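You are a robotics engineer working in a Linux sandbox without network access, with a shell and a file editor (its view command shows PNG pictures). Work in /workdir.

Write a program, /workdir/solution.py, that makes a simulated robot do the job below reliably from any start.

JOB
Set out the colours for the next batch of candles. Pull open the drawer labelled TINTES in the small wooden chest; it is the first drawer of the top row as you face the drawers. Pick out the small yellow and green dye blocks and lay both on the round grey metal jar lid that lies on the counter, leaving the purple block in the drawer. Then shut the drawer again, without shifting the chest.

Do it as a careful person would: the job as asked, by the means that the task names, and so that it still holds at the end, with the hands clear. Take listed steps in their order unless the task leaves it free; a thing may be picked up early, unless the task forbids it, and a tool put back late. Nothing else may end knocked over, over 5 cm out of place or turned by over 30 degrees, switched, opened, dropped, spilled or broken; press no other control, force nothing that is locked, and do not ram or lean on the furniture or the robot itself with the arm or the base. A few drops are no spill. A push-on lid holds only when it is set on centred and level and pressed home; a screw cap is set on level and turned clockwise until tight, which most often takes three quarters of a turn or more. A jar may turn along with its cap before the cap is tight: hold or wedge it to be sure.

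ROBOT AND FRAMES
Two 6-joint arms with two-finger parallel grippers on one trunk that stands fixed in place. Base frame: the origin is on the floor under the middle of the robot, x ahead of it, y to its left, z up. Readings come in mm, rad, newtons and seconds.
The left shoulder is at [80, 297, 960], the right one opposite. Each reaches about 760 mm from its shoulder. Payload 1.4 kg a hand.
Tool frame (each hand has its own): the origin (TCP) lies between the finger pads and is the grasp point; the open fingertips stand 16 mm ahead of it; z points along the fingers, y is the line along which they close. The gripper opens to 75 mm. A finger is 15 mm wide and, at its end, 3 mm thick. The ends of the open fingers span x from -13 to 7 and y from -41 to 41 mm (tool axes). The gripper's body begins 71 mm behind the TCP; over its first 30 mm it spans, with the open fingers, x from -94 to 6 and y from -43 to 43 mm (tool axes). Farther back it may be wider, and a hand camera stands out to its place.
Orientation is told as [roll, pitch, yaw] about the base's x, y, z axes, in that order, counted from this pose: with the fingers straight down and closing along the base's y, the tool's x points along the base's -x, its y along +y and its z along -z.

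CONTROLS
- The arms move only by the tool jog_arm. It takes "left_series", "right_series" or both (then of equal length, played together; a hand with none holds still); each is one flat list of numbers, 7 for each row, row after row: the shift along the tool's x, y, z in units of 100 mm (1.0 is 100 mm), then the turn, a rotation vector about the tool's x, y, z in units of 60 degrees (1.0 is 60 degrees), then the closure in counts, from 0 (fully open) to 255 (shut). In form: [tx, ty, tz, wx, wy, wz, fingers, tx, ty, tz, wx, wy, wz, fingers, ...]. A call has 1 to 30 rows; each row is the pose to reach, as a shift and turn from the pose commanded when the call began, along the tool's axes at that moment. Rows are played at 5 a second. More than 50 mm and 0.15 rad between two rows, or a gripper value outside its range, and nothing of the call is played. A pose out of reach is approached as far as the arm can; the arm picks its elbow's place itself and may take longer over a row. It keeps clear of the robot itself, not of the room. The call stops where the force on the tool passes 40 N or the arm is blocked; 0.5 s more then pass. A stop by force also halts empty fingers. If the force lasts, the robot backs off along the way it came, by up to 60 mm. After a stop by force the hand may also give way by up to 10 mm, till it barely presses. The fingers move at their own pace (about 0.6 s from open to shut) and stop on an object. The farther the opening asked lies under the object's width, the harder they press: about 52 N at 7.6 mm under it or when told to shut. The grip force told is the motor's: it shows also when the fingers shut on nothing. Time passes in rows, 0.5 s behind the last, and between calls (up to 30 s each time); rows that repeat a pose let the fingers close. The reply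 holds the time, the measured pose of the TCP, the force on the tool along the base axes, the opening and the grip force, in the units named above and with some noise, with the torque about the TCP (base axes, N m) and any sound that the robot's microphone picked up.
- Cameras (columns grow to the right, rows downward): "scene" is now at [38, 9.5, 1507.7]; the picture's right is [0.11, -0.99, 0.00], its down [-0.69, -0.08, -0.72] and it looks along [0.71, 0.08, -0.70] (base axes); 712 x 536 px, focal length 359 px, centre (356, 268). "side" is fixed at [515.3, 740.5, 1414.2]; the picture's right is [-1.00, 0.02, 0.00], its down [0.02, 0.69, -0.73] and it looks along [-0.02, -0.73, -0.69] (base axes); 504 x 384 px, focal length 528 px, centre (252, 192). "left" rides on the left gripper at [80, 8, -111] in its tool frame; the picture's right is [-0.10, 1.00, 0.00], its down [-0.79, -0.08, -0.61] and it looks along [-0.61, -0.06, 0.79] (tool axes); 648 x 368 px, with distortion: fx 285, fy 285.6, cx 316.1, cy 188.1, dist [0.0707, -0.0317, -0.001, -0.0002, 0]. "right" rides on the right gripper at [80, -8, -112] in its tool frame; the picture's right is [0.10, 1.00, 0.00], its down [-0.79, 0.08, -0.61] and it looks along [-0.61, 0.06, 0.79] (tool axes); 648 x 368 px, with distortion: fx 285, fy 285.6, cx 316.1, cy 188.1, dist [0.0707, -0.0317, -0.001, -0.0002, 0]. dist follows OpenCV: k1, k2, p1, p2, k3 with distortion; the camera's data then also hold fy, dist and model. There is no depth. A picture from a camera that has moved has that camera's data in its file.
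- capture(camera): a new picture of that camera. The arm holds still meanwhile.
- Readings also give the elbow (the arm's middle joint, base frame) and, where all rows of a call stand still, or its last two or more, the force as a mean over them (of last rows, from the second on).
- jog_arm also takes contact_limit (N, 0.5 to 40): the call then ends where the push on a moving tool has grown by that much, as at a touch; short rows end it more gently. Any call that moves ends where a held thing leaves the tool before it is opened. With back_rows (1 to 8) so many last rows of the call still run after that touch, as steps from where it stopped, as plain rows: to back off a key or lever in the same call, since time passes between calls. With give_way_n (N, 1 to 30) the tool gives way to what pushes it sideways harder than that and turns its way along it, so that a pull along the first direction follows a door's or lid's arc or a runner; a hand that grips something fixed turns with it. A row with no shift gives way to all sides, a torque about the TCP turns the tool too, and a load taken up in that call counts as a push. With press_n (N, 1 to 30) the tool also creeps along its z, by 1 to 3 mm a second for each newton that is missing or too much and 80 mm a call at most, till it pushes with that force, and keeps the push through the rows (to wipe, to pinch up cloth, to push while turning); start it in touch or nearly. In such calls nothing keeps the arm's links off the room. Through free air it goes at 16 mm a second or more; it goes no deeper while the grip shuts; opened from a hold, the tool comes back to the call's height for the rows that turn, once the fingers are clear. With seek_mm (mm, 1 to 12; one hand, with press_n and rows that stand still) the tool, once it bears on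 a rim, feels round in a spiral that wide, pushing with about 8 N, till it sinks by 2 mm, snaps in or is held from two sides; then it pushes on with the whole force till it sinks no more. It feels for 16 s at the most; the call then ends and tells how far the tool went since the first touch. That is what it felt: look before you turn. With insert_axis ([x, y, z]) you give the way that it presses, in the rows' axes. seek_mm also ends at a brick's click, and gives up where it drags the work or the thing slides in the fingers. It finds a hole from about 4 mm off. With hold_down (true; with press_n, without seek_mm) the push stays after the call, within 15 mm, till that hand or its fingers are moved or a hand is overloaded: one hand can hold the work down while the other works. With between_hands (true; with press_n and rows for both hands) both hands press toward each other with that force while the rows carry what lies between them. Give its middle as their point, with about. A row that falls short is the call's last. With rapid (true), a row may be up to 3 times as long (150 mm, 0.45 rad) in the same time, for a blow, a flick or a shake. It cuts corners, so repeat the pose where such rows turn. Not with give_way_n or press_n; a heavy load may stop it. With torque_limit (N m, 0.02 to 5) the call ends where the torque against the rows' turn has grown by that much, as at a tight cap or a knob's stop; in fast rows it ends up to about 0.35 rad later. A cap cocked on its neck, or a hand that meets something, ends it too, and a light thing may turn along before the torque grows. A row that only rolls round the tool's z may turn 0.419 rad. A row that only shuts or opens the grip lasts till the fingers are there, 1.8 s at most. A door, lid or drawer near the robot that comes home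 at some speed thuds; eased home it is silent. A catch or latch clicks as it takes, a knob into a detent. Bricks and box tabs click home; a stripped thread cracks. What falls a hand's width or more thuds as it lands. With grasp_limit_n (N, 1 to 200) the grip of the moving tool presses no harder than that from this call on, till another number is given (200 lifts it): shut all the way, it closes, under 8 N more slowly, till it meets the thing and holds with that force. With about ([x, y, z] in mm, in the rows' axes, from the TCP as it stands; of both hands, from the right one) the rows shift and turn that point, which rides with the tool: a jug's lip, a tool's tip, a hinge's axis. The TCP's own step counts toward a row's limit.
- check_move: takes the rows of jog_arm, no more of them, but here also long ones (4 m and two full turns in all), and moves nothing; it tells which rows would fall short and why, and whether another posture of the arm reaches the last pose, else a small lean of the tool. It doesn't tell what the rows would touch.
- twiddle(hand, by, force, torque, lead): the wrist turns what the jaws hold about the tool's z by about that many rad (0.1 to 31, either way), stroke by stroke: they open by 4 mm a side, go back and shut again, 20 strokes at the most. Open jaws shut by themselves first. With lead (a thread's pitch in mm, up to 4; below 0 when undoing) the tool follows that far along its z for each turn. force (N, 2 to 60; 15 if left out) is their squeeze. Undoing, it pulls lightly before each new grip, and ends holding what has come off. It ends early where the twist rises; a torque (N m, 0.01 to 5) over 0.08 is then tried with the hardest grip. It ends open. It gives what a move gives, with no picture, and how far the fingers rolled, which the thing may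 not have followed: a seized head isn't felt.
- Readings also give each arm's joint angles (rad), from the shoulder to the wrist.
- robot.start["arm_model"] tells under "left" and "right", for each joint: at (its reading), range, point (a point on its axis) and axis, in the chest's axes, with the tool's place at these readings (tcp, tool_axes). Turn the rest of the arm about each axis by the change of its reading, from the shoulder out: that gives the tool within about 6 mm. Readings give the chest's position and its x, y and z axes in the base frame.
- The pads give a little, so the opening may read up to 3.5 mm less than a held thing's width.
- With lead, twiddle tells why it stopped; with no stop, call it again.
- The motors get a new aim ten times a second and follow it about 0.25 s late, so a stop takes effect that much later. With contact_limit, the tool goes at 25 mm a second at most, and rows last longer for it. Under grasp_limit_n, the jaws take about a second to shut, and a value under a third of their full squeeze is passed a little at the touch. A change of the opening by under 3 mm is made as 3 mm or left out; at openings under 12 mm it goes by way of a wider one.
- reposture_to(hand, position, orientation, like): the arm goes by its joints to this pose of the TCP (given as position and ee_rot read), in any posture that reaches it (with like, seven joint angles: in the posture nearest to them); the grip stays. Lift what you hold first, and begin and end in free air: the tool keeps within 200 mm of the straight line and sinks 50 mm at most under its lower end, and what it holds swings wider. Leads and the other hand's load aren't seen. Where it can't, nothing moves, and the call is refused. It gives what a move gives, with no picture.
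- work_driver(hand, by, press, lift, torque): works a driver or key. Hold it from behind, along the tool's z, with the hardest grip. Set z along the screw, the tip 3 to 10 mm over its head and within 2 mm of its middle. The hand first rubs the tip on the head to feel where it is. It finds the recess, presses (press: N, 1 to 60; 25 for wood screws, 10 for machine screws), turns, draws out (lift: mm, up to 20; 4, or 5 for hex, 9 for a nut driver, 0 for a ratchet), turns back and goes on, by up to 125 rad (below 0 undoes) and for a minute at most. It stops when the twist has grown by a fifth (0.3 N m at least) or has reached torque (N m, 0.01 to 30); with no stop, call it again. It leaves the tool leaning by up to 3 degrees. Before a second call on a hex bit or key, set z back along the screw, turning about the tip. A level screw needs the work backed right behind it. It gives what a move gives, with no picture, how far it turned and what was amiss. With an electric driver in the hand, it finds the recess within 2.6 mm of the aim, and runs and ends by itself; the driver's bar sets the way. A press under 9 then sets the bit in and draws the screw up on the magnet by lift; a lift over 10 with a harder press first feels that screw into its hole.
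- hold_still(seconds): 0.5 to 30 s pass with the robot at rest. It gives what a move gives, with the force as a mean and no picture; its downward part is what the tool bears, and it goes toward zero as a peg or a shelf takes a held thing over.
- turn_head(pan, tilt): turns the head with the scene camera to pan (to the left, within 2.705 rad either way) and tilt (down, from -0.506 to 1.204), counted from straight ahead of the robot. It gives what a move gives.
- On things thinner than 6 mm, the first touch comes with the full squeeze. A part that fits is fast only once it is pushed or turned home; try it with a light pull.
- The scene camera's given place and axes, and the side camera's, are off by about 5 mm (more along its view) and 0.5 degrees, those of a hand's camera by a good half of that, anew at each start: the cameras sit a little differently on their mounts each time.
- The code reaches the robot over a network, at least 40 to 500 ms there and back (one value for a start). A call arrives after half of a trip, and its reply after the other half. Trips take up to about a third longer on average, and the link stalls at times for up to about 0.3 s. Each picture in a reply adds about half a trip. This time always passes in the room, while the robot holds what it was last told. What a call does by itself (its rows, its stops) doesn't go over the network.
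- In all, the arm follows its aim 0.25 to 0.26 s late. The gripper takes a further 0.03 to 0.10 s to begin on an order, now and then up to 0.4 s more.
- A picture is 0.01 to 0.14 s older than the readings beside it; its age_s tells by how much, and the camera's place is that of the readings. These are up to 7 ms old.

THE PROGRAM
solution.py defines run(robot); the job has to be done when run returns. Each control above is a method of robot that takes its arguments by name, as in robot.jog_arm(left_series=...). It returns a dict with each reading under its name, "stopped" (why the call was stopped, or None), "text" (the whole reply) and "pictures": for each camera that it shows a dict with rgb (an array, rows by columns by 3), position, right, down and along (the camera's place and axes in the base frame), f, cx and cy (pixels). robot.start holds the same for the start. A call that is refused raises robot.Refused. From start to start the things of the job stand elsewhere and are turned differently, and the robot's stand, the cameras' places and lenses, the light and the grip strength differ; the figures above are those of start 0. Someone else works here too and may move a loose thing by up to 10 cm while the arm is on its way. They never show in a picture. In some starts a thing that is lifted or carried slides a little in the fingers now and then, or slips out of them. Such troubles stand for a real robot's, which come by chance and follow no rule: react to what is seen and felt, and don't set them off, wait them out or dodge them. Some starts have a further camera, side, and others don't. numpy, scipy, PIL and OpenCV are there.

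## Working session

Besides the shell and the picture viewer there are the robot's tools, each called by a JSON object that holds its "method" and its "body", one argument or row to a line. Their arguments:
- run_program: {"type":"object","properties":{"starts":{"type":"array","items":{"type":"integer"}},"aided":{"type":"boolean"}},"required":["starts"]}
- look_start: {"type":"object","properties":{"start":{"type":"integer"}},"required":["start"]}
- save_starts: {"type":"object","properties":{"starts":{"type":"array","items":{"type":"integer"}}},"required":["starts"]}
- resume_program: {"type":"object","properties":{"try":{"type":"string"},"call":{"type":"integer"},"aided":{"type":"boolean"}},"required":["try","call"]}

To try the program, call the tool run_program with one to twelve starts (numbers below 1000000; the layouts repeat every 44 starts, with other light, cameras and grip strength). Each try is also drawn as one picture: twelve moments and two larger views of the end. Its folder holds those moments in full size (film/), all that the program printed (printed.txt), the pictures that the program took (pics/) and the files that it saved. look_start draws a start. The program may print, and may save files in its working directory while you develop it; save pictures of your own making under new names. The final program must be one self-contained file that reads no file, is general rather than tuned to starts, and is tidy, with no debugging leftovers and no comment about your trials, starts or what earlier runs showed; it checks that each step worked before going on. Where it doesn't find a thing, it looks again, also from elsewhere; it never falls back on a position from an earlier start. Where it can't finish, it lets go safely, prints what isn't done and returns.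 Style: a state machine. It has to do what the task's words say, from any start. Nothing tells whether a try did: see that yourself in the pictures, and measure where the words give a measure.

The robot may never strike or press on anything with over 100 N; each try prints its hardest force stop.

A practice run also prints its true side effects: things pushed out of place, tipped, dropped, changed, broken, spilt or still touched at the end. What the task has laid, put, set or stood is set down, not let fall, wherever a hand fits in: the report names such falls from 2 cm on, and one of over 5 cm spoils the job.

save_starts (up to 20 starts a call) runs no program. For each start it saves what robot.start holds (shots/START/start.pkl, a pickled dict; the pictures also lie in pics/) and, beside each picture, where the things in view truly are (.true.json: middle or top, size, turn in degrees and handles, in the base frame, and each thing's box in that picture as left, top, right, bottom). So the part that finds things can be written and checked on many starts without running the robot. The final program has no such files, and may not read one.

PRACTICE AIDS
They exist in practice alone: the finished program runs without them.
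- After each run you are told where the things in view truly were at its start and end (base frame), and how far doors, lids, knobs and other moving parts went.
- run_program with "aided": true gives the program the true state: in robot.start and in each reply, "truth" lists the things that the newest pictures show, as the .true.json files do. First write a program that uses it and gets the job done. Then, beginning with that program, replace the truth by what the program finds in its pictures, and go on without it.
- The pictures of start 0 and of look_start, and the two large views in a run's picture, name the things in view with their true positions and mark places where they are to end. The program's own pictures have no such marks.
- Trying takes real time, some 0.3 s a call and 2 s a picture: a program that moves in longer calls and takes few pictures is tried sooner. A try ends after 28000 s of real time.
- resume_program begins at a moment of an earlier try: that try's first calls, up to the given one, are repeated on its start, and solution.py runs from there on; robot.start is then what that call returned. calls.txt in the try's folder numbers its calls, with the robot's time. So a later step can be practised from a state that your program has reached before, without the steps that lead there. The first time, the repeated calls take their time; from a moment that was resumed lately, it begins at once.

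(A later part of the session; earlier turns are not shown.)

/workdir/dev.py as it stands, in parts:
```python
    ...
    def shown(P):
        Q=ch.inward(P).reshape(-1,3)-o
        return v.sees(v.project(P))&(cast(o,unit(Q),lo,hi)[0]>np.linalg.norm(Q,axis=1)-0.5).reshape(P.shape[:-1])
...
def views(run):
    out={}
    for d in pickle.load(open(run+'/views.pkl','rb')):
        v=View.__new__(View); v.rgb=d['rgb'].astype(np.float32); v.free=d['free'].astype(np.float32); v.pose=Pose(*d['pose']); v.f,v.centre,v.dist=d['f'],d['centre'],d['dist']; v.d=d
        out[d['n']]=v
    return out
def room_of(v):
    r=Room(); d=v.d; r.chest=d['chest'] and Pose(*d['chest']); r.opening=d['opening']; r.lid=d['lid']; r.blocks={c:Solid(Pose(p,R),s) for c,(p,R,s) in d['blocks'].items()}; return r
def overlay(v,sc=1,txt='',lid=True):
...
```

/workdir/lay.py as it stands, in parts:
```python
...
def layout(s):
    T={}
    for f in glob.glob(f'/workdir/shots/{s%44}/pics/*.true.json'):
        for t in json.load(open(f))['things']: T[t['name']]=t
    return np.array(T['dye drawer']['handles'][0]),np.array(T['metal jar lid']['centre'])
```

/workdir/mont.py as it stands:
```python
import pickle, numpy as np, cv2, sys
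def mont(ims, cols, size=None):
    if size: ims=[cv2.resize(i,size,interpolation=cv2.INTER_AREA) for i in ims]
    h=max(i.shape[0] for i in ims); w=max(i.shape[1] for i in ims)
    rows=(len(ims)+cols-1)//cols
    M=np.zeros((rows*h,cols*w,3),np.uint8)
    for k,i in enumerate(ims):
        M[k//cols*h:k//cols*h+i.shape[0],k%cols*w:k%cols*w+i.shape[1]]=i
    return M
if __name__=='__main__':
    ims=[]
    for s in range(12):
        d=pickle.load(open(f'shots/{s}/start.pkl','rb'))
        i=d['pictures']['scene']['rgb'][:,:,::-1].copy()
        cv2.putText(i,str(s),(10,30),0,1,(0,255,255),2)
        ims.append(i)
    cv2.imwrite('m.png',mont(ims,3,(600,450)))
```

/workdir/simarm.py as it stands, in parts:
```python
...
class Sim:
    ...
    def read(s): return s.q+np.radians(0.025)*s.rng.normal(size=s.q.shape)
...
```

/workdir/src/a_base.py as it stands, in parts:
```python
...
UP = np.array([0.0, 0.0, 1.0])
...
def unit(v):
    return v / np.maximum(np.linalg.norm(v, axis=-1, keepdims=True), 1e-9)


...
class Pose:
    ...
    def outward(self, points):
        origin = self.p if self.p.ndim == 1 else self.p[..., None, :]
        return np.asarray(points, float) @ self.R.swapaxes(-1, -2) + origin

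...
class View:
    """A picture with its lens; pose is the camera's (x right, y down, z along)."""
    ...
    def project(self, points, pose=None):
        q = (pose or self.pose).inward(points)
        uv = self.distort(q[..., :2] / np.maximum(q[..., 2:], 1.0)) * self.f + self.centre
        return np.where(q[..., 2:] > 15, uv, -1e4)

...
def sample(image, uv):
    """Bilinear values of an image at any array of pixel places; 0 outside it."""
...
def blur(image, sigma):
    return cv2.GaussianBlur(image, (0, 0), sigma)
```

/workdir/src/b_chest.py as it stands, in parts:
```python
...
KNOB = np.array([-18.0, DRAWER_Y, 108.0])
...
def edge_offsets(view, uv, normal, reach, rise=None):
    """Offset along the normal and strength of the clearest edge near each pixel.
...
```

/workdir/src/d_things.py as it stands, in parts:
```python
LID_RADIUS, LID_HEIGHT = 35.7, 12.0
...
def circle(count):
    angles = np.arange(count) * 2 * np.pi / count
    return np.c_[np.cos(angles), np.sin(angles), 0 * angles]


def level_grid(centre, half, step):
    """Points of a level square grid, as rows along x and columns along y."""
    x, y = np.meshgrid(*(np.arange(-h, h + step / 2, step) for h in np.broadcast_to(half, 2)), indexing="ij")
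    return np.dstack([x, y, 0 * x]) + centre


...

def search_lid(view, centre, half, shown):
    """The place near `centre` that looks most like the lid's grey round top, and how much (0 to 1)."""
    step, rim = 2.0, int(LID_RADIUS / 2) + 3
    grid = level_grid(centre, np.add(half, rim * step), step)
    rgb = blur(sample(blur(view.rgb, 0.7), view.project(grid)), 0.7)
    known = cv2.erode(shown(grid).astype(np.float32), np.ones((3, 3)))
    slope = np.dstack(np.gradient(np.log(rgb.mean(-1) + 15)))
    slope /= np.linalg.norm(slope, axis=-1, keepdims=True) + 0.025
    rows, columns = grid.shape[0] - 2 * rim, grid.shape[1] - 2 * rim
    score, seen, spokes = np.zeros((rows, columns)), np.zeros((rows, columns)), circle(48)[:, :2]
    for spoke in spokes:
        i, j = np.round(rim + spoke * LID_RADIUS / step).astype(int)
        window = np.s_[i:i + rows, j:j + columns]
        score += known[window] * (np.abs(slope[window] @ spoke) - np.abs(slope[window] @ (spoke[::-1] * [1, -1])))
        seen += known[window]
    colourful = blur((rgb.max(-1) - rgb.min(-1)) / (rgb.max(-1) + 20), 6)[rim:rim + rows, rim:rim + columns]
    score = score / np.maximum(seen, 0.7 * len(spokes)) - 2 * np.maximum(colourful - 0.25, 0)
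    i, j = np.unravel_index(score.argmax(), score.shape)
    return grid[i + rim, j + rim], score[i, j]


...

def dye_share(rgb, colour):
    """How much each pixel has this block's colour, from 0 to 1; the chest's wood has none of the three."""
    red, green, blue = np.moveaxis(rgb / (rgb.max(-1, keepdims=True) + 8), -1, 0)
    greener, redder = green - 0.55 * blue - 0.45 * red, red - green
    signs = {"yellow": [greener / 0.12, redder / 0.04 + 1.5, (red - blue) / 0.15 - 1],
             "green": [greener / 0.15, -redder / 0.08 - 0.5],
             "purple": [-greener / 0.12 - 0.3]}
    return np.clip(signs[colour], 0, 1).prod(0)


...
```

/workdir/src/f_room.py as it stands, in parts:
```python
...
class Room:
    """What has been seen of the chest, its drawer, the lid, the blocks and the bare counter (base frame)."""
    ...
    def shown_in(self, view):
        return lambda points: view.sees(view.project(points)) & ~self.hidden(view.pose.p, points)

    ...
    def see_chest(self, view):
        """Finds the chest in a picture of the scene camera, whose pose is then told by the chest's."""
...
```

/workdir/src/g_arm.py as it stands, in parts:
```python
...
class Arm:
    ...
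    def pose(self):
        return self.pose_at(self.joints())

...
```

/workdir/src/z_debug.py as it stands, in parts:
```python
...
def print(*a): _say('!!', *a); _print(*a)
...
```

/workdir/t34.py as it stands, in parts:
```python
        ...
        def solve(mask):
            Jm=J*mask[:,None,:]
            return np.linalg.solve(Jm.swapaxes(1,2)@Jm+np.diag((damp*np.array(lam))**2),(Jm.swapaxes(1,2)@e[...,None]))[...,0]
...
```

```bash
cd /workdir && ls runs && ls runs/009_start28 && grep -v "^      call" runs/009_start28/events.txt | cut -c1-150 | head -120; cat t30.py; cat lay.py
```

```text
004_start2
005_start2
006_start17
007_start17
007_start23
007_start28
007_start5
007_start7
007_start84
008_start23
009_start28
010_start17
010_start28
010_start5
011_start17
012_start17
013_start17
014_start17
015_start17
015_start28
calls.txt
events.txt
film
film.png
pics
printed.txt
solution.py
views.pkl
== find_things green call 0 t 0.0
   scene True 536 0.99 [531.  -63.9 828. ] op 0.4
     search_lid [496. 146. 732.] 0.57
     fit_lid [495.9 144.9 732. ] 0.97
   look 5 l [-251.6  545.3  279.7] (0 -0 1) n 139 0.89 corr [ 4.2 -3.2  0. ] 1.7 deg op -0.1 
   look 6 r [-258.7 -273.3  278.2] (1 -0 1) n 184 0.83 corr [ 1.  -2.9 -0.6] 1.6 deg op -0.1 
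== open_drawer green call 6 t 9.5
  plan_knob left c0.2 [524.  -63.8 833.7] (-0 -45 0) g40 n11
    grip (40.0,) -> 40.0
   look 10 l [-47.  109.6 151.1] (-0 -45 1) n 274 0.99 corr [ 2.7  3.1 -2.7] 0.8 deg op -0.1 
    follow miss [ 2.9 -3.9  1.4] calls 5
   look 16 l [-47.6 103.2 158.2] (-0 -45 -0) n 291 0.98 corr [-0.5 -0.3 -0.2] 0.0 deg op -0.1 
    follow miss [-0.3  1.5 -2.2] calls 5
   look 22 l [-34.1 107.  123.9] (-0 -45 -0) n 233 0.93 corr [-1.3 -1.8 -0.6] 0.3 deg op -0.1 
    follow miss [-0.7 -0.5  1.2] calls 5
   look 28 l [-32.5 107.5 128.5] (-0 -45 0) n 223 0.95 corr [0.7 0.7 0.7] 0.1 deg op -0.0 
    follow miss [-0.3 -0.3  2.6] calls 5
   look 34 l [-32.4 107.8 129.3] (-0 -45 0) n 223 0.94 corr [0.5 0.8 0.1] 0.1 deg op -0.0 
    follow miss [-4.3  3.  -3.5] calls 5
   look 40 l [-36.8 110.8 122.6] (-0 -44 1) n 242 0.95 corr [ 0.1  0.6 -0.5] 0.1 deg op -0.0 
    follow miss [-0.  -0.2 -0.3] calls 4
   look 45 l [-26.5 105.2 113.1] (-1 -45 -0) n 228 0.97 corr [-1.5 -1.9 -0.3] 0.2 deg op 0.1 
    follow miss [-0.4 -0.4  1.6] calls 5
   look 51 l [-24.3 108.3 115.6] (-0 -45 0) n 215 0.97 corr [1.2 1.4 0.3] 0.4 deg op 0.2 
    grip (0, 15) -> 17.3
    follow miss [ 5.2 -1.2  4.3] calls 1
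   look 54 l [-66.4 107.2 117.8] (0 -46 -1) n 301 0.98 corr [ 0.5  1.  -0.2] 0.1 deg op 42.7 
    follow miss [ 5.1 -0.7  3.9] calls 1
   look 56 l [-107.2  107.2  117.7] (0 -46 -1) n 313 0.91 corr [0.3 0.5 0.2] 0.0 deg op 83.2 
    follow miss [ 2.6 -0.2  2.6] calls 5
   look 62 l [-118.4  106.9  117.1] (-0 -46 0) n 322 0.96 corr [ 0.  -0.2  0.9] 0.2 deg op 93.8 
    follow miss [4.1 0.7 3.4] calls 5
   look 68 l [-117.8  107.2  117.4] (0 -46 -0) n 326 0.97 corr [-0.3 -0.8  0.4] 0.1 deg op 93.5 
    follow miss [ 2.9 -1.4  3.9] calls 5
   look 74 l [-117.8  107.3  117.3] (0 -46 -0) n 314 0.93 corr [ 0.7  1.3 -0.3] 0.2 deg op 93.5 
    follow miss [ 3.8 -0.3  3.6] calls 5
   look 80 l [-117.4  107.4  117. ] (0 -46 0) n 321 0.95 corr [ 0.   0.3 -0.2] 0.1 deg op 93.0 
    follow miss [ 3.4 -0.1  3.1] calls 5
   look 86 l [-117.7  107.2  116.9] (0 -46 -0) n 320 0.95 corr [ 0.4 -0.1  0.1] 0.1 deg op 93.7 
    grip (40.0,) -> 40.3
    follow miss [ 0.3  0.4 -0.4] calls 1
   look 89 l [-137.4  107.8  165.2] (-1 -44 0) n 366 0.96 corr [-1.4 -0.5 -1.4] 0.3 deg op 94.0 
== find_block green call 89 t 129.8
   look 92 l [-127.6  171.1  230.9] (80 30 1) n 162 0.97 corr [-2.4 -2.2  0.5] 0.4 deg op 93.5 
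     spot green [506.5 -62.7 810. ] 0.97
     fit_block green [507.  -63.2 814. ] yaw 21 h 8 fill 0.72
     spot yellow [494.7 -40.1 810. ] 0.89
     fit_block yellow [495.7 -40.1 814. ] yaw 3 h 8 fill 0.71
     spot purple [518.4 -86.8 810. ] 1.00
     fit_block purple [519.4 -87.3 814. ] yaw 39 h 8 fill 0.78
== pick_block green call 92 t 139.1
  plan_pick left c3.4 [506.  -61.  827.6] (-79 -30 0) g30 n16
    grip (np.float64(30.0599270988288),) -> 30.2
   look 96 l [-42.3 114.2 182.7] (-79 -43 -0) n 117 0.78 corr [1.8 3.7 0.9] 0.3 deg op 93.4 
     fit_block none
    follow miss [ 0.4 -0.3  0.6] calls 5
   look 102 l [-42.5 107.1 148.1] (-79 -37 0) n 95 0.87 corr [ 0.  -2.6 -0.1] 0.2 deg op 94.2 
     fit_block none
    follow miss [0.9 0.3 1.4] calls 5
   look 108 l [-44.1 108.5 149.2] (-79 -37 -0) n 89 0.86 corr [-1.3 -1.8  0.2] 0.2 deg op 94.2 
     fit_block none
    follow miss [-0.4 -0.1 -0.3] calls 1
   look 110 l [-44.5 109.5 147. ] (-79 -37 -0) n 89 0.86 corr [-0.4 -0.4 -0.3] 0.1 deg op 94.4 
     fit_block none
    follow miss [-0.1  1.3  0.1] calls 5
   look 116 l [-43.  112.7 122.5] (-78 -33 -0) n 77 0.93 corr [ 1.1  1.4 -0.3] 0.2 deg op 94.3 
     fit_block none
    follow miss [-0.6  2.8 -1.1] calls 5
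   look 122 l [-44.6 112.8 121.6] (-79 -32 -0) n 75 0.94 corr [-0.1 -0.   0.1] 0.0 deg op 94.2 
     fit_block none
    follow miss [-2.1  0.9 -5.9] calls 5
   look 128 l [-44.5 112.2 116.8] (-79 -32 -0) n 68 0.94 corr [1.3 1.3 0.1] 0.2 deg op 94.2 
     fit_block none
    follow miss [1.  0.9 0.5] calls 5
   look 134 l [-43.6 110.  122.6] (-79 -33 0) n 73 0.92 corr [-0.9 -0.9 -0.5] 0.1 deg op 94.2 
     fit_block none
    follow miss [ 0.4  0.2 -0.2] calls 2
   look 137 l [-42.5 111.3 107.3] (-79 -30 0) n 43 0.93 corr [ 0.8  1.  -0.2] 0.2 deg op 93.9 
     fit_block none
    follow miss [ 0.6 -0.   0.3] calls 2
   look 140 l [-42.4 110.2 107.8] (-79 -30 0) n 44 0.96 corr [ 0.4  0.3 -0.1] 0.1 deg op 94.0 
     fit_block none
    grip (0, 15) -> 13.2
    follow miss [ 1.   2.  -2.3] calls 1
== lay_block green call 142 t 213.5
  plan_laying left c0.6 [511.3 145.8 751.9] (-110 -25 0) g23 n11
   look 144 l [-39.2 313.1  81.1] (-110 -25 0) n 52 0.96 corr [ 0.4 -3.7  2.1] 0.6 deg op 94.0 
     search_lid [495.9 144.9 732. ] 0.70
     fit_lid [494.6 144.1 729.8] 0.85
    follow miss [-0.   0.3  0.8] calls 5
   look 150 l [-40.6 316.4  45.5] (-110 -25 -0) n 33 0.97 corr [ 0.1  0.2 -0.1] 0.1 deg op 94.0 
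     search_lid [494.6 144.1 732. ] 0.68
     fit_lid [494.4 143.2 730.7] 0.65
    follow miss [-0.5  1.1 -1.3] calls 5
   look 156 l [-41.6 316.5  44.1] (-110 -25 -0) n 33 1.00 corr [-0.3  0.2 -0.2] 0.1 deg op 94.0 
     search_lid [494.4 145.2 732. ] 0.67
     fit_lid [493.9 144.  730.6] 0.55
    follow miss [-1.3 -0.7  2.2] calls 5
   look 162 l [-42.1 315.1  48.1] (-110 -25 -0) n 34 1.00 corr [ 0.5 -0.1  0.3] 0.1 deg op 94.0 
     search_lid [499.9 152.  732. ] 0.66
     fit_lid [500.4 152.7 732.5] 0.33
     search_lid [499.9 152.  732. ] 0.66
     fit_lid [500.4 152.7 732.5] 0.33
   scene True 505 0.99 [531.  -63.9 828. ] op 93.2
     search_lid [488. 142. 732.] 0.41
     fit_lid [489.  142.7 732.1] 0.73
    follow miss [-0.7  0.1 -1. ] calls 1
== lay_block green call 165 t 245.1
  plan_laying left c0.6 [481.2 154.8 752. ] (70 -25 0) g23 n11
   look 169 l [-70.5 326.5  80.2] (70 -25 0) n 0 0.00 corr [0. 0. 0.] 0.0 deg op 94.0 UNSURE
     search_lid [497.  142.7 732. ] 0.74
     fit_lid [496.5 142.2 732.3] 0.82
    follow miss [-1.2  0.2  1. ] calls 1
   look 171 l [-63.1 325.4  83.1] (70 -25 0) n 0 0.00 corr [0. 0. 0.] 0.0 deg op 94.0 UNSURE
     search_lid [496.5 144.2 732. ] 0.72
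     fit_lid [496.6 144.  732.1] 0.85
    follow miss [-0.2  0.1  0.6] calls 5
   look 177 l [-62.  327.   47.6] (70 -25 0) n 0 0.00 corr [0. 0. 0.] 0.0 deg op 94.0 UNSURE
     search_lid [496.6 142.  732. ] 0.68
     fit_lid [496.  141.9 732.5] 0.68
from dev import *
import sys
V=views(sys.argv[1]); ims=[overlay(V[int(n)]) for n in sys.argv[2:]]
ims=[cv2.resize(i,(648,368)) for i in ims]
while len(ims)%2: ims.append(ims[0]*0)
cv2.imwrite('/tmp/o.png',np.vstack([np.hstack(ims[i:i+2]) for i in range(0,len(ims),2)]))
import json,glob,numpy as np
def layout(s):
    T={}
    for f in glob.glob(f'/workdir/shots/{s%44}/pics/*.true.json'):
        for t in json.load(open(f))['things']: T[t['name']]=t
    return np.array(T['dye drawer']['handles'][0]),np.array(T['metal jar lid']['centre'])
```

```bash
cd /workdir && cat simarm.py t35.py; grep -v "^      call" runs/009_start28/events.txt | cut -c1-150 | sed -n '120,330p' | grep -E "==|plan|grip|!!|scene"; cat runs/009_start28/printed.txt
```

```text
from dev import *
D=np.degrees; B=ARM_BASE['right']
class Sim:
    """batched: N arms"""
    def __init__(s,q,rng,lag=(0.19,0.74,0.52,0.38,0.38,0.2),sp=0.48,sr=0.002,k=0.035,tol=(1.0,0.01)):
        s.q=q.copy(); s.c=q.copy(); s.last=q.copy(); s.rng=rng; s.lag=np.radians(lag)*np.exp(0.12*rng.normal(size=q.shape)); s.sp,s.sr,s.k,s.tol=sp,sr,k,tol
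        s.T=tool_at(B,q); s.bias=np.c_[0.3*rng.normal(size=(len(q),3)),0.0012*rng.normal(size=(len(q),3))]
    def play(s,rows,active=None):
        for r in rows:
            T=tool_at(B,r); d=tool_at(B,s.last).way_to(T); mv=(np.abs(d).max(1)>1e-7)
            if active is not None: mv&=active
            sp=np.hypot(s.sp,s.k*np.linalg.norm(d[:,:3],axis=1))[:,None]; n=s.rng.normal(size=d.shape)*np.c_[sp,sp,sp,np.full((len(d),3),s.sr)]
            T=T.nudged(n+s.bias); prev=s.T; w=prev.way_to(T)
            for f in (0.5,1):
                U=prev.nudged(f*w); e=tool_at(B,s.c).way_to(U)
                up=mv&((np.linalg.norm(e[:,:3],axis=1)>s.tol[0])|(np.linalg.norm(e[:,3:],axis=1)>s.tol[1]))
                s.c=np.where(up[:,None],joints_for(B,U),s.c)
                if f==1: s.q=np.clip(s.q,s.c-s.lag,s.c+s.lag)
            s.T=Pose(np.where(mv[:,None],T.p,prev.p),np.where(mv[:,None,None],T.R,prev.R)); s.last=np.where(mv[:,None],r,s.last)
    def read(s): return s.q+np.radians(0.025)*s.rng.normal(size=s.q.shape)
if __name__=='__main__':
    rng=np.random.default_rng(0)
    for name,q in (('far',np.radians([0,-36,23,83,0,0])),('near',np.radians([0,-70,75,65,0,0]))):
        q=np.tile(q,(400,1)); d=np.radians([2,3,3,3,2,2])*[1,-1,1,-1,1,1]
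        for tag,f in (('step',[1,1,1,0]),('ramp',[1,1,1,.7,.45,.25,.1,0]),('rampneg',[-1,-1,-1,-.7,-.45,-.25,-.1,0])):
            s=Sim(q,rng); s.lag[:]=s.lag.mean(0); s.bias*=0; s.play([q+x*d for x in f]); e=tool_at(B,q).way_to(tool_at(B,s.q))*[1,1,1,1e3,1e3,1e3]
            print(name,tag,'lead',D(q-s.q).mean(0),'sd',D(s.q).std(0),'| cart sd',e.std(0))
from t34 import *
def polD(lags=(0.18,0.7,0.45,0.35,0.35,0.2),frac=0.7,soft=0.1,keep=0.0):
    lag=np.radians(lags)
    def f(now,goal,cmd):
        d=goal-now; s=np.clip(d/np.radians(soft),-1,1); lead=cmd-now
        return goal+frac*lag*s+keep*(1-np.abs(s))*lead.clip(-lag,lag)
    return f
def ev(name,pol,**k):
    r=[trial(pol,q,1,calls=3,**k) for q in POS.values()]
    print('%-40s'%name,' | '.join('%s c%.1f p95 %.1f'%(x[2][-1],x[3],x[4]) for x in r))
for frac in (0.5,0.7,0.85,1):
    for soft in (0.03,0.1,0.25):
        for keep in (0,0.7): ev(f'{frac} {soft} {keep}',polD(frac=frac,soft=soft,keep=keep))
for glag in [(0.18,0.7,0.4,0.33,0.35,0.2),(0.18,0.7,0.5,0.38,0.35,0.2),(0.18,0.6,0.3,0.25,0.35,0.2)]:
    print(glag,[ (x[0],x[1]) for x in [trial(polD(),q,1,calls=1,glag=glag) for q in POS.values()]])
    grip (np.float64(23.014189695239814),) -> 23.2
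== find_block green call 203 t 303.1
== find_block yellow call 204 t 303.1
== pick_block yellow call 207 t 315.3
  plan_pick right c2.9 [498.5 -45.1 828.5] (92 -35 4) g30 n15
    grip (np.float64(29.537544213197656),) -> 29.9
    grip (0, 15) -> 13.5
== lay_block yellow call 262 t 391.0
  plan_laying right c1.3 [485.8 123.3 752.9] (60 -35 0) g23 n13
   scene True 316 0.62 [531.  -63.9 828. ] op 92.5
== lay_block yellow call 299 t 440.9
  plan_laying right c1.7 [479.2 125.3 752.6] (60 -30 0) g23 n11
   scene True 326 0.64 [531.  -63.9 828. ] op 92.5
== lay_block yellow call 312 t 458.9
  plan_laying right c1.7 [479.6 125.3 752.6] (60 -30 0) g23 n11
   scene True 323 0.63 [531.  -63.9 828. ] op 92.5
== lay_block yellow call 325 t 477.6
  plan_laying right c1.7 [479.6 125.2 752.6] (60 -30 0) g23 n11
   scene True 329 0.65 [531.  -63.9 828. ] op 92.6
   scene True 312 0.62 [531.  -63.9 828. ] op 92.5
== lay_block yellow call 370 t 535.2
  plan_laying right c1.5 [487.8 123.7 751.7] (60 -35 0) g23 n11
   scene False 277 0.54 [531.  -63.9 828. ] op 92.5
   scene False 258 0.51 [531.  -63.9 828. ] op 92.5
   scene False 268 0.59 [531.  -63.9 828. ] op 92.5
!! LAY_BLOCK: the scene camera does not find the chest
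== recover yellow call 386 t 556.4
== find_things yellow call 387 t 561.6
   scene True 496 0.97 [531.  -63.9 828. ] op 91.2
== lay_block yellow call 391 t 572.5
  plan_laying right c1.3 [492.3 123.2 751.6] (60 -40 -0) g23 n11
LAY_BLOCK: the scene camera does not find the chest
LAY_BLOCK: the scene camera does not find the chest
Done: the yellow and the green block lie on the lid, and the drawer is shut.
FT OD FB PB LB LB FB FB PB LB LB LB LB LB R FT LB R FT LB FB FB SD CJ | calls 529 pics 119 cpu 50
```

```bash
cd /workdir && python - <<'E'
import re
p='src/d_things.py'; s=open(p).read()
a=s.index('def search_lid'); b=s.index('def dye_share')
s=s[:a]+'''def faces_eye(points, spokes, eye):
    """Whether the lid's wall, which looks along the spokes at these points, is turned to the eye."""
    return (unit(eye - points) * spokes).sum(-1) > 0.15


def search_lid(view, centre, half, shown):
    """The place near `centre` that looks most like the grey round lid, and how much (0 to 1)."""
    step, rim = 2.0, int(LID_RADIUS / 2) + 3
    top, picture = level_grid(centre, np.add(half, rim * step), step), blur(view.rgb, 0.7)
    rows, columns = top.shape[0] - 2 * rim, top.shape[1] - 2 * rim
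    score, seen, spokes = np.zeros((rows, columns)), np.zeros((rows, columns)), circle(48)
    for grid in (top - UP * LID_HEIGHT, top):
        rgb = blur(sample(picture, view.project(grid)), 0.7)
        known = cv2.erode(shown(grid).astype(np.float32), np.ones((3, 3)))
        slope = np.dstack(np.gradient(np.log(rgb.mean(-1) + 15)))
        slope /= np.linalg.norm(slope, axis=-1, keepdims=True) + 0.025
        for spoke in spokes:
            i, j = np.round(rim + spoke[:2] * LID_RADIUS / step).astype(int)
            window = np.s_[i:i + rows, j:j + columns]
            counts = known[window] * (grid is top or faces_eye(grid[window], spoke, view.pose.p))
            score += counts * (np.abs(slope[window] @ spoke[:2]) - np.abs(slope[window] @ [spoke[1], -spoke[0]]))
            seen += counts
    colourful = blur((rgb.max(-1) - rgb.min(-1)) / (rgb.max(-1) + 20), 6)[rim:rim + rows, rim:rim + columns]
    score = score / np.maximum(seen, 0.8 * len(spokes)) - 2 * np.maximum(colourful - 0.25, 0)
    i, j = np.unravel_index(score.argmax(), score.shape)
    return top[i + rim, j + rim], score[i, j]


def fit_lid(view, top, height_spread, shown):
    """Fits the lid's two edges to the picture: the middle of its top, and the share of the edges in view found."""
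    start, spokes = np.array(top, float), circle(60)
    near = spokes[faces_eye(top + spokes * LID_RADIUS, spokes, view.pose.p)]
    edges = np.vstack([spokes * LID_RADIUS, near * LID_RADIUS - UP * LID_HEIGHT])
    tangents = np.cross(UP, np.vstack([spokes, near]))
    weight = np.diag(1 / np.array([10, 10, height_spread]) ** 2)
    for reach in (3, 2.5, 2, 2):
        points = top + edges
        uv, visible = view.project(points), shown(points)
        normal = unit((view.project(points + tangents) - uv)[:, ::-1] * [1, -1])
        offset, strength = edge_offsets(view, uv, normal, reach)
        rows = np.stack([((view.project(points + axis) - uv) * normal).sum(1) for axis in np.eye(3)], 1)
        trust, step = np.clip((strength - 0.04) / 0.12, 0, 1) * visible, np.zeros(3)
        for _ in range(5):
            w = trust / (1 + (offset - rows @ step) ** 2) ** 2
            step = np.linalg.solve((rows.T * w) @ rows + weight, (rows.T * w) @ offset - weight @ (top - start))
        top = top + step
    return top, ((trust > 0.2) & (np.abs(offset - rows @ step) < 1.0)).sum() / max(visible.sum(), 40)


'''+s[b:]
open(p,'w').write(s)
E
cat > t40.py <<'E'
from dev import *
import sys
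V=views('runs/009_start28'); ims=[]
for n,v in V.items():
    r=room_of(v)
    if r.lid is None or v.d['name']=='scene' or np.linalg.norm(v.pose.p-r.lid)>260: continue
    sh=r.shown_in(v); c=np.array([495.9,144.9,732])
    t=time.time(); top,sc=search_lid(v,c,20,sh); f,share=fit_lid(v,top,3.0,sh); t2,s2=search_lid(v,c,130,sh)
    print(n,v.d['name'],'h %.0f'%(v.pose.p[2]-720),top,'%.2f'%sc,f,'%.2f'%share,'vis %.2f'%sh(c+LID_RADIUS*circle(12)).mean(),'| wide',t2,'%.2f'%s2)
E
python t40.py
```

```text
45 left h 134 [475.9 124.9 732. ] 0.00 [475.9 124.9 732. ] 0.00 vis 0.00 | wide [575.9  40.9 732. ] 0.12
51 left h 135 [475.9 124.9 732. ] 0.00 [475.9 124.9 732. ] 0.00 vis 0.00 | wide [579.9  42.9 732. ] 0.13
96 left h 207 [475.9 124.9 732. ] 0.00 [475.9 124.9 732. ] 0.00 vis 0.00 | wide [365.9  14.9 732. ] 0.00
102 left h 186 [475.9 124.9 732. ] 0.00 [475.9 124.9 732. ] 0.00 vis 0.00 | wide [365.9  14.9 732. ] 0.00
108 left h 188 [475.9 124.9 732. ] 0.00 [475.9 124.9 732. ] 0.00 vis 0.00 | wide [365.9  14.9 732. ] 0.00
110 left h 185 [475.9 124.9 732. ] 0.00 [475.9 124.9 732. ] 0.00 vis 0.00 | wide [365.9  14.9 732. ] 0.00
116 left h 170 [475.9 124.9 732. ] 0.00 [475.9 124.9 732. ] 0.00 vis 0.00 | wide [365.9  14.9 732. ] 0.00
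122 left h 170 [475.9 124.9 732. ] 0.00 [475.9 124.9 732. ] 0.00 vis 0.00 | wide [365.9  14.9 732. ] 0.00
128 left h 165 [475.9 124.9 732. ] 0.00 [475.9 124.9 732. ] 0.00 vis 0.00 | wide [365.9  14.9 732. ] 0.00
134 left h 170 [475.9 124.9 732. ] 0.00 [475.9 124.9 732. ] 0.00 vis 0.00 | wide [365.9  14.9 732. ] 0.00
137 left h 161 [475.9 124.9 732. ] 0.00 [475.9 124.9 732. ] 0.00 vis 0.00 | wide [365.9  14.9 732. ] 0.00
140 left h 161 [475.9 124.9 732. ] 0.00 [475.9 124.9 732. ] 0.00 vis 0.00 | wide [365.9  14.9 732. ] 0.00
144 left h 144 [495.9 144.9 732. ] 0.73 [495.79 145.9  731.56] 0.94 vis 1.00 | wide [495.9 144.9 732. ] 0.73
150 left h 110 [493.9 144.9 732. ] 0.70 [495.4  144.74 731.58] 0.86 vis 0.92 | wide [493.9 144.9 732. ] 0.70
156 left h 108 [493.9 144.9 732. ] 0.71 [495.24 145.02 731.8 ] 0.86 vis 0.92 | wide [493.9 144.9 732. ] 0.71
162 left h 111 [493.9 144.9 732. ] 0.70 [495.14 144.5  731.49] 0.92 vis 0.92 | wide [493.9 144.9 732. ] 0.70
169 left h 144 [495.9 142.9 732. ] 0.70 [496.34 142.08 732.41] 0.88 vis 1.00 | wide [495.9 142.9 732. ] 0.70
171 left h 147 [497.9 144.9 732. ] 0.71 [496.6  144.05 732.02] 0.96 vis 0.92 | wide [497.9 144.9 732. ] 0.71
177 left h 111 [495.9 142.9 732. ] 0.73 [496.38 142.63 732.11] 0.83 vis 0.92 | wide [495.9 142.9 732. ] 0.73
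183 left h 108 [495.9 140.9 732. ] 0.71 [496.63 142.16 731.86] 0.85 vis 0.92 | wide [495.9 140.9 732. ] 0.71
189 left h 109 [497.9 142.9 732. ] 0.72 [496.96 142.63 732.61] 0.85 vis 0.92 | wide [497.9 142.9 732. ] 0.72
195 left h 115 [497.9 142.9 732. ] 0.74 [497.22 143.21 732.66] 0.84 vis 0.92 | wide [497.9 142.9 732. ] 0.74
201 left h 96 [497.9 142.9 732. ] 0.72 [496.98 142.85 732.71] 0.92 vis 0.83 | wide [497.9 142.9 732. ] 0.72
204 left h 145 [497.9 142.9 732. ] 0.75 [496.57 141.88 733.2 ] 0.91 vis 0.92 | wide [497.9 142.9 732. ] 0.75
264 right h 131 [495.9 148.9 732. ] 0.77 [493.95 147.34 733.72] 0.95 vis 1.00 | wide [495.9 148.9 732. ] 0.77
266 right h 133 [495.9 148.9 732. ] 0.78 [493.4  147.9  734.02] 0.96 vis 1.00 | wide [495.9 148.9 732. ] 0.78
272 right h 92 [493.9 148.9 732. ] 0.71 [492.92 147.87 734.16] 0.92 vis 0.83 | wide [493.9 148.9 732. ] 0.71
278 right h 92 [497.9 150.9 732. ] 0.70 [494.07 147.6  735.32] 0.89 vis 0.83 | wide [497.9 150.9 732. ] 0.70
284 right h 93 [497.9 148.9 732. ] 0.69 [495.24 146.5  735.12] 0.89 vis 0.83 | wide [497.9 148.9 732. ] 0.69
290 right h 94 [495.9 150.9 732. ] 0.72 [494.38 147.36 735.28] 0.92 vis 0.83 | wide [495.9 150.9 732. ] 0.72
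296 right h 81 [497.9 148.9 732. ] 0.58 [495.04 146.33 734.41] 0.92 vis 0.92 | wide [497.9 148.9 732. ] 0.58
301 right h 132 [495.9 148.9 732. ] 0.73 [493.28 147.59 734.28] 0.92 vis 0.92 | wide [495.9 148.9 732. ] 0.73
303 right h 136 [493.9 148.9 732. ] 0.80 [492.85 147.94 733.59] 0.96 vis 1.00 | wide [493.9 148.9 732. ] 0.80
309 right h 99 [493.9 150.9 732. ] 0.61 [492.76 148.27 734.55] 0.94 vis 0.75 | wide [493.9 150.9 732. ] 0.61
314 right h 130 [497.9 148.9 732. ] 0.77 [495.69 145.82 735.21] 0.96 vis 0.92 | wide [497.9 148.9 732. ] 0.77
316 right h 136 [497.9 146.9 732. ] 0.79 [495.45 145.6  734.17] 0.97 vis 1.00 | wide [497.9 146.9 732. ] 0.79
322 right h 99 [495.9 150.9 732. ] 0.58 [494.38 147.37 735.38] 0.93 vis 0.83 | wide [495.9 150.9 732. ] 0.58
327 right h 135 [495.9 148.9 732. ] 0.76 [494.11 147.3  734.63] 0.90 vis 0.92 | wide [495.9 148.9 732. ] 0.76
329 right h 138 [495.9 148.9 732. ] 0.78 [493.42 147.95 734.34] 0.96 vis 1.00 | wide [495.9 148.9 732. ] 0.78
335 right h 106 [495.9 148.9 732. ] 0.72 [495.08 146.27 734.51] 0.95 vis 0.92 | wide [495.9 148.9 732. ] 0.72
341 right h 102 [497.9 148.9 732. ] 0.69 [495.74 145.79 735.35] 0.96 vis 0.92 | wide [497.9 148.9 732. ] 0.69
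347 right h 106 [493.9 148.9 732. ] 0.71 [493.16 147.96 734.6 ] 0.92 vis 0.83 | wide [493.9 148.9 732. ] 0.71
353 right h 105 [495.9 150.9 732. ] 0.69 [493.18 148.08 735.63] 0.90 vis 0.83 | wide [495.9 150.9 732. ] 0.69
359 right h 91 [499.9 148.9 732. ] 0.68 [496.8  146.93 734.3 ] 0.90 vis 0.83 | wide [499.9 148.9 732. ] 0.68
365 right h 92 [497.9 148.9 732. ] 0.64 [496.83 147.   734.37] 0.92 vis 0.83 | wide [497.9 148.9 732. ] 0.64
372 right h 110 [499.9 148.9 732. ] 0.74 [495.86 145.84 734.64] 0.93 vis 0.83 | wide [499.9 148.9 732. ] 0.74
374 right h 116 [497.9 146.9 732. ] 0.74 [495.5  145.27 733.87] 0.92 vis 0.83 | wide [497.9 146.9 732. ] 0.74
380 right h 94 [495.9 150.9 732. ] 0.68 [493.92 147.52 734.76] 0.88 vis 0.92 | wide [495.9 150.9 732. ] 0.68
394 right h 90 [495.9 148.9 732. ] 0.75 [493.13 148.13 733.16] 0.88 vis 0.83 | wide [495.9 148.9 732. ] 0.75
400 right h 76 [495.9 150.9 732. ] 0.70 [493.78 147.67 734.69] 0.89 vis 0.92 | wide [495.9 150.9 732. ] 0.70
402 right h 76 [497.9 150.9 732. ] 0.67 [495.73 145.98 734.84] 0.92 vis 0.92 | wide [497.9 150.9 732. ] 0.67
408 right h 76 [495.9 148.9 732. ] 0.65 [495.38 146.19 734.46] 0.91 vis 0.83 | wide [495.9 148.9 732. ] 0.65
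414 right h 78 [495.9 150.9 732. ] 0.68 [493.34 148.1  733.88] 0.93 vis 0.83 | wide [495.9 150.9 732. ] 0.68
420 right h 67 [493.9 152.9 732. ] 0.51 [493.62 148.45 735.04] 0.95 vis 0.83 | wide [493.9 152.9 732. ] 0.51
434 right h 90 [495.9 148.9 732. ] 0.75 [493.73 147.97 733.1 ] 0.91 vis 0.83 | wide [495.9 148.9 732. ] 0.75
440 right h 74 [495.9 150.9 732. ] 0.60 [495.12 146.88 734.93] 0.85 vis 0.83 | wide [495.9 150.9 732. ] 0.60
446 right h 78 [495.9 150.9 732. ] 0.69 [494.71 147.29 734.77] 0.86 vis 0.92 | wide [495.9 150.9 732. ] 0.69
452 right h 76 [495.9 150.9 732. ] 0.66 [493.98 148.08 734.59] 0.91 vis 0.83 | wide [495.9 150.9 732. ] 0.66
458 right h 77 [493.9 148.9 732. ] 0.67 [493.97 147.72 733.94] 0.91 vis 0.92 | wide [493.9 148.9 732. ] 0.67
464 right h 70 [495.9 148.9 732. ] 0.68 [495.29 146.33 734.08] 0.88 vis 0.92 | wide [495.9 148.9 732. ] 0.68
467 right h 114 [495.9 150.9 732. ] 0.66 [496.16 145.88 734.84] 0.94 vis 1.00 | wide [495.9 150.9 732. ] 0.66
468 right h 114 [495.9 150.9 732. ] 0.65 [496.09 145.85 734.85] 0.93 vis 1.00 | wide [495.9 150.9 732. ] 0.65
516 left h 136 [475.9 124.9 732. ] 0.00 [475.9 124.9 732. ] 0.00 vis 0.00 | wide [579.9  42.9 732. ] 0.12
522 left h 137 [475.9 124.9 732. ] 0.00 [475.9 124.9 732. ] 0.00 vis 0.00 | wide [579.9  42.9 732. ] 0.13
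```

```bash
cd /workdir && cat t20.py | head -40; cat > t41.py <<'E'
from dev import *
from lay import layout
import sys
out=[]
for s in range(48):
    st=pickle.load(open(f'shots/{s}/start.pkl','rb')); v=View(st['pictures']['scene']); r=Room(); k,l=layout(s)
    if not r.see_chest(v): print(s,'nochest'); continue
    sh=r.shown_in(v); top,sc=search_lid(v,np.r_[550,0,732.],[300,380],sh); f,share=fit_lid(v,top,1.0,sh)
    e=(f-l)[:2]-(r.chest.outward(KNOB)-k)[:2]
    out.append('%d: %.2f %.2f e%.0f'%(s,sc,share,np.linalg.norm(e)))
print(' | '.join(out))
E
python t41.py
```

```text
from dev import *
from lay import layout
import sys
class R: 
    class Refused(Exception): pass
def setup(s):
    r=R(); r.start=pickle.load(open('shots/%d/start.pkl'%s,'rb')); link=Link(r); room=Room(); k,l=layout(s)
    room.chest=Pose(k-KNOB,np.eye(3)); room.lid=np.r_[l[:2],732]; 
    g=room.counter; b=(g[...,0]>400)&(np.abs(g[...,1])<330); room.bare=cv2.distanceTransform(np.uint8(b),cv2.DIST_L2,5)*4
    arms=[Arm(link,room,h) for h in ARM_BASE]
    for a in arms: a.view=View(r.start['pictures'][a.side]); mask_own_hand(a.view,a.mount.pose,75)
    return room,arms
def ang(T): y,r,p=Rotation.from_matrix(T.R@FINGERS_DOWN).as_euler('ZXY',degrees=True); return '%4.0f%4.0f%4.0f'%(y,p,r)
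def d(p): return 'None' if p is None else '%s c%.1f%s g%2.0f n%d'%(p.arm.side[0],p.cost,ang(p.way[0]),p.gap,len(p.way.p))
if __name__=='__main__':
  for s in map(int,sys.argv[1:]):
    t=time.time(); room,arms=setup(s); o='%2d K %s'%(s,d(plan_knob(arms,room,97))); room.opening=97
    g,al=room.floor('drawer'); a,T=plan_view(arms,room,(g+UP*8)[10:58:4,6:-6:4].reshape(-1,3)); o+=' V %s%s'%(a.side[0],ang(T))
    for c,(x,y,w) in dict(yellow=(40.4,24,0),green=(52.4,0,20),purple=(64.4,-24,40)).items(): room.blocks[c]=Solid(room.drawer()@Pose([x,y,4],turn(UP*np.radians(w))),FLAT)
    for c in('green','yellow'):
      for k in range(2):
        p=plan_pick(arms,room,c); o+='\n    %s pick %s'%(c[0],d(p)); a=p.arm; b=room.blocks.pop(c); a.held=held_as(b,p.way[0])
        o+=' cl %.1f'%hand_clearance(p.way[0],p.gap,room.solids_over(b.pose.p-4*UP))
        w=way_out(a,p.way[0],14,room.solids_over(b.pose.p-4*UP),a.held); o+=' out %s'%(w and len(w.p))
        q=plan_laying(a,room,lid_spots(room)); other=HAND_OVER+min(lid_placings(x,room)[1].min(initial=np.inf) for x in arms); o+=' lid %s vs %.1f'%(d(q),other)
        st=q is None or q.cost>other+1
        if st:
            sp=hand_over_spots(arms,room)[0]; q=plan_laying(a,room,sp[None]); o+=' stage %s %s'%(sp[:2],d(q))
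        P=q.way[0]@a.held.pose; room.blocks[c]=Solid(Pose(np.r_[P.p[:2],724 if st else 736],turn(UP*np.arctan2(P.R[1,0],P.R[0,0]))),FLAT); a.held=None
        if not st: break
    print(o,'%.0fs'%(time.time()-t),flush=True)
0 nochest
4 nochest
7 nochest
13 nochest
14 nochest
15 nochest
18 nochest
24 nochest
28 nochest
30 nochest
44 nochest
45 nochest
1: 0.30 0.68 e602 | 2: 0.56 0.95 e2 | 3: 0.47 0.82 e2 | 5: 0.40 0.60 e4 | 6: 0.60 0.90 e3 | 8: 0.52 0.90 e2 | 9: 0.53 0.88 e3 | 10: 0.31 0.52 e139 | 11: 0.29 0.55 e155 | 12: 0.36 0.66 e481 | 16: 0.54 0.90 e1 | 17: 0.66 0.99 e1 | 19: 0.43 0.79 e2 | 20: 0.72 0.96 e0 | 21: 0.35 0.47 e240 | 22: 0.60 0.95 e2 | 23: 0.69 0.81 e1 | 25: 0.56 0.95 e1 | 26: 0.25 0.51 e88 | 27: 0.40 0.67 e289 | 29: 0.42 0.81 e1 | 31: 0.62 0.88 e2 | 32: 0.38 0.56 e149 | 33: 0.61 0.96 e2 | 34: 0.45 0.54 e228 | 35: 0.61 0.93 e1 | 36: 0.66 0.83 e1 | 37: 0.30 0.56 e246 | 38: 0.60 0.92 e1 | 39: 0.32 0.34 e148 | 40: 0.64 0.98 e1 | 41: 0.70 0.96 e2 | 42: 0.31 0.41 e274 | 43: 0.44 0.75 e1 | 46: 0.61 0.94 e2 | 47: 0.30 0.52 e179
```

```bash
cd /workdir && grep -v "^      call" runs/009_start28/events.txt | cut -c1-150 | awk '/pick_block yellow/,/lay_block yellow/' | grep -E "look|fit_block|plan"; python t30.py runs/009_start28 211 215 221 257
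```

```text
  plan_pick right c2.9 [498.5 -45.1 828.5] (92 -35 4) g30 n15
   look 210 r [-51.5 108.1 169.5] (92 -35 4) n 54 0.95 corr [-1.   0.8 -0.9] 0.4 deg op 92.8 
     fit_block yellow [496.4 -40.1 814. ] yaw 87 h 8 fill 0.69
   look 212 r [-50.3 106.7 176.4] (92 -35 4) n 47 0.78 corr [-0.1 -0.1 -0.3] 0.1 deg op 92.9 
     fit_block yellow [496.3 -40.1 814. ] yaw 3 h 8 fill 0.71
   look 215 r [-55.9 120.7 146.2] (93 -34 4) n 41 0.84 corr [-5.7  6.6 -1.3] 1.1 deg op 92.7 
     fit_block yellow [499.5 -34.6 814. ] yaw 0 h 8 fill 0.30
   look 221 r [-50.  103.2 140.7] (91 -35 5) n 63 0.91 corr [ 6.8 -8.7  1.2] 1.2 deg op 93.2 
     fit_block none
   look 227 r [-56.2 112.7 137.8] (92 -35 5) n 43 0.78 corr [-0.1  0.4 -0.3] 0.1 deg op 93.4 
     fit_block none
   look 230 r [-50.1 115.1 147. ] (92 -35 4) n 42 0.76 corr [-0.3  0.6  0.7] 0.2 deg op 93.4 
     fit_block none
   look 236 r [-52.9 119.4 122.8] (92 -35 4) n 47 0.85 corr [ 0.4 -0.6 -0.7] 0.1 deg op 93.1 
     fit_block none
   look 242 r [-51.3 122.1 122.4] (92 -35 4) n 48 0.91 corr [-1.1  2.2  0.2] 0.3 deg op 92.8 
     fit_block none
   look 248 r [-46.3 122.3 122.8] (92 -35 3) n 48 0.87 corr [ 0.   0.2 -0.2] 0.0 deg op 92.8 
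     fit_block none
   look 254 r [-51.4 120.1 119.2] (92 -35 4) n 52 0.91 corr [ 0.4 -0.9 -0.4] 0.1 deg op 92.6 
     fit_block none
   look 260 r [-50.8 125.2 108. ] (92 -35 4) n 41 0.87 corr [-0.1  0.9  0.5] 0.2 deg op 92.6 
     fit_block noneTraceback (most recent call last):
  File "/workdir/t30.py", line 3, in <module>
    V=views(sys.argv[1]); ims=[overlay(V[int(n)]) for n in sys.argv[2:]]
                                       ~^^^^^^^^
KeyError: 211
```

```bash
cd /workdir && python t30.py runs/009_start28 210 215 221 260
```

```text
(no output)
```

View /tmp/o.png

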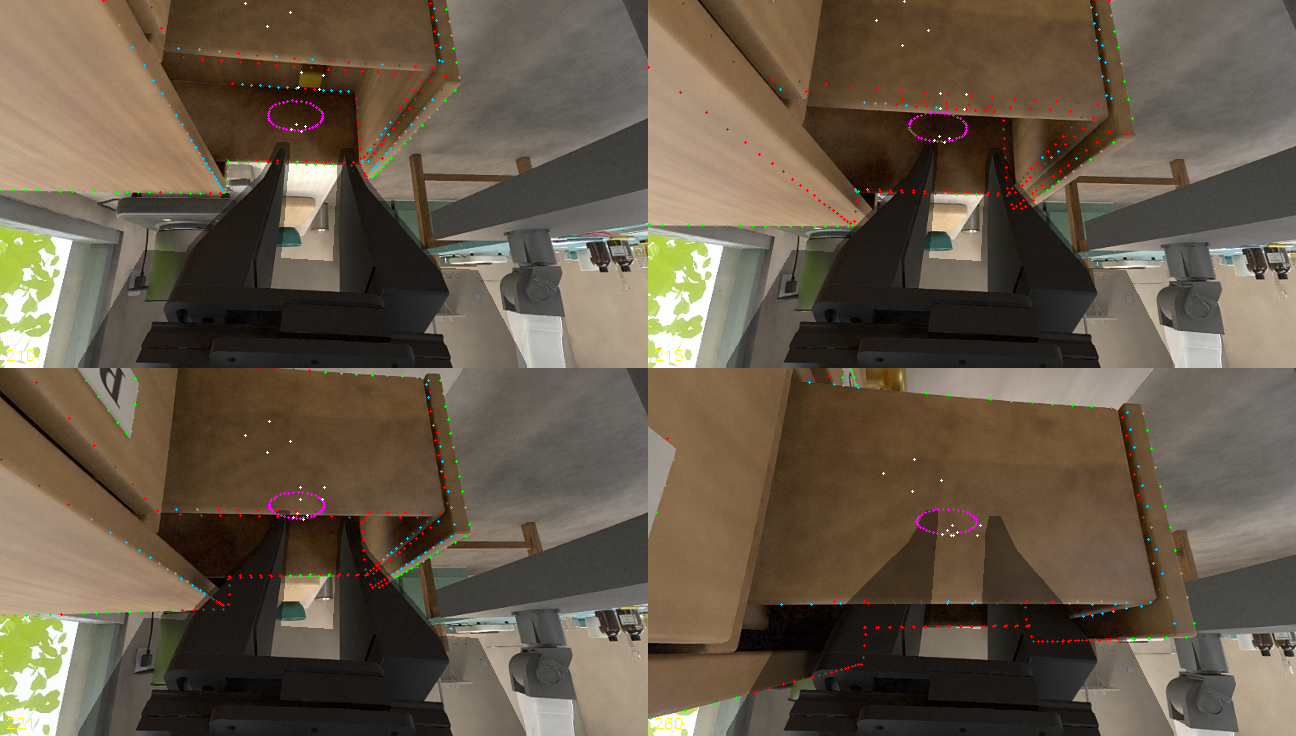

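```bash
cd /workdir && cat > t42.py <<'E'
from dev import *
import sys
V=views(sys.argv[1]); x0,y0,x1,y1,sc=map(int,sys.argv[2].split(',')); ims=[]
for n in sys.argv[3:]:
    v=V[int(n)]; ims.append(overlay(v,sc,lid=False)[y0*sc:y1*sc,x0*sc:x1*sc])
cv2.imwrite('/tmp/o.png',np.vstack(ims))
E
python t42.py runs/009_start28 130,20,490,190,3 210 102
```

```text
(no output)
```

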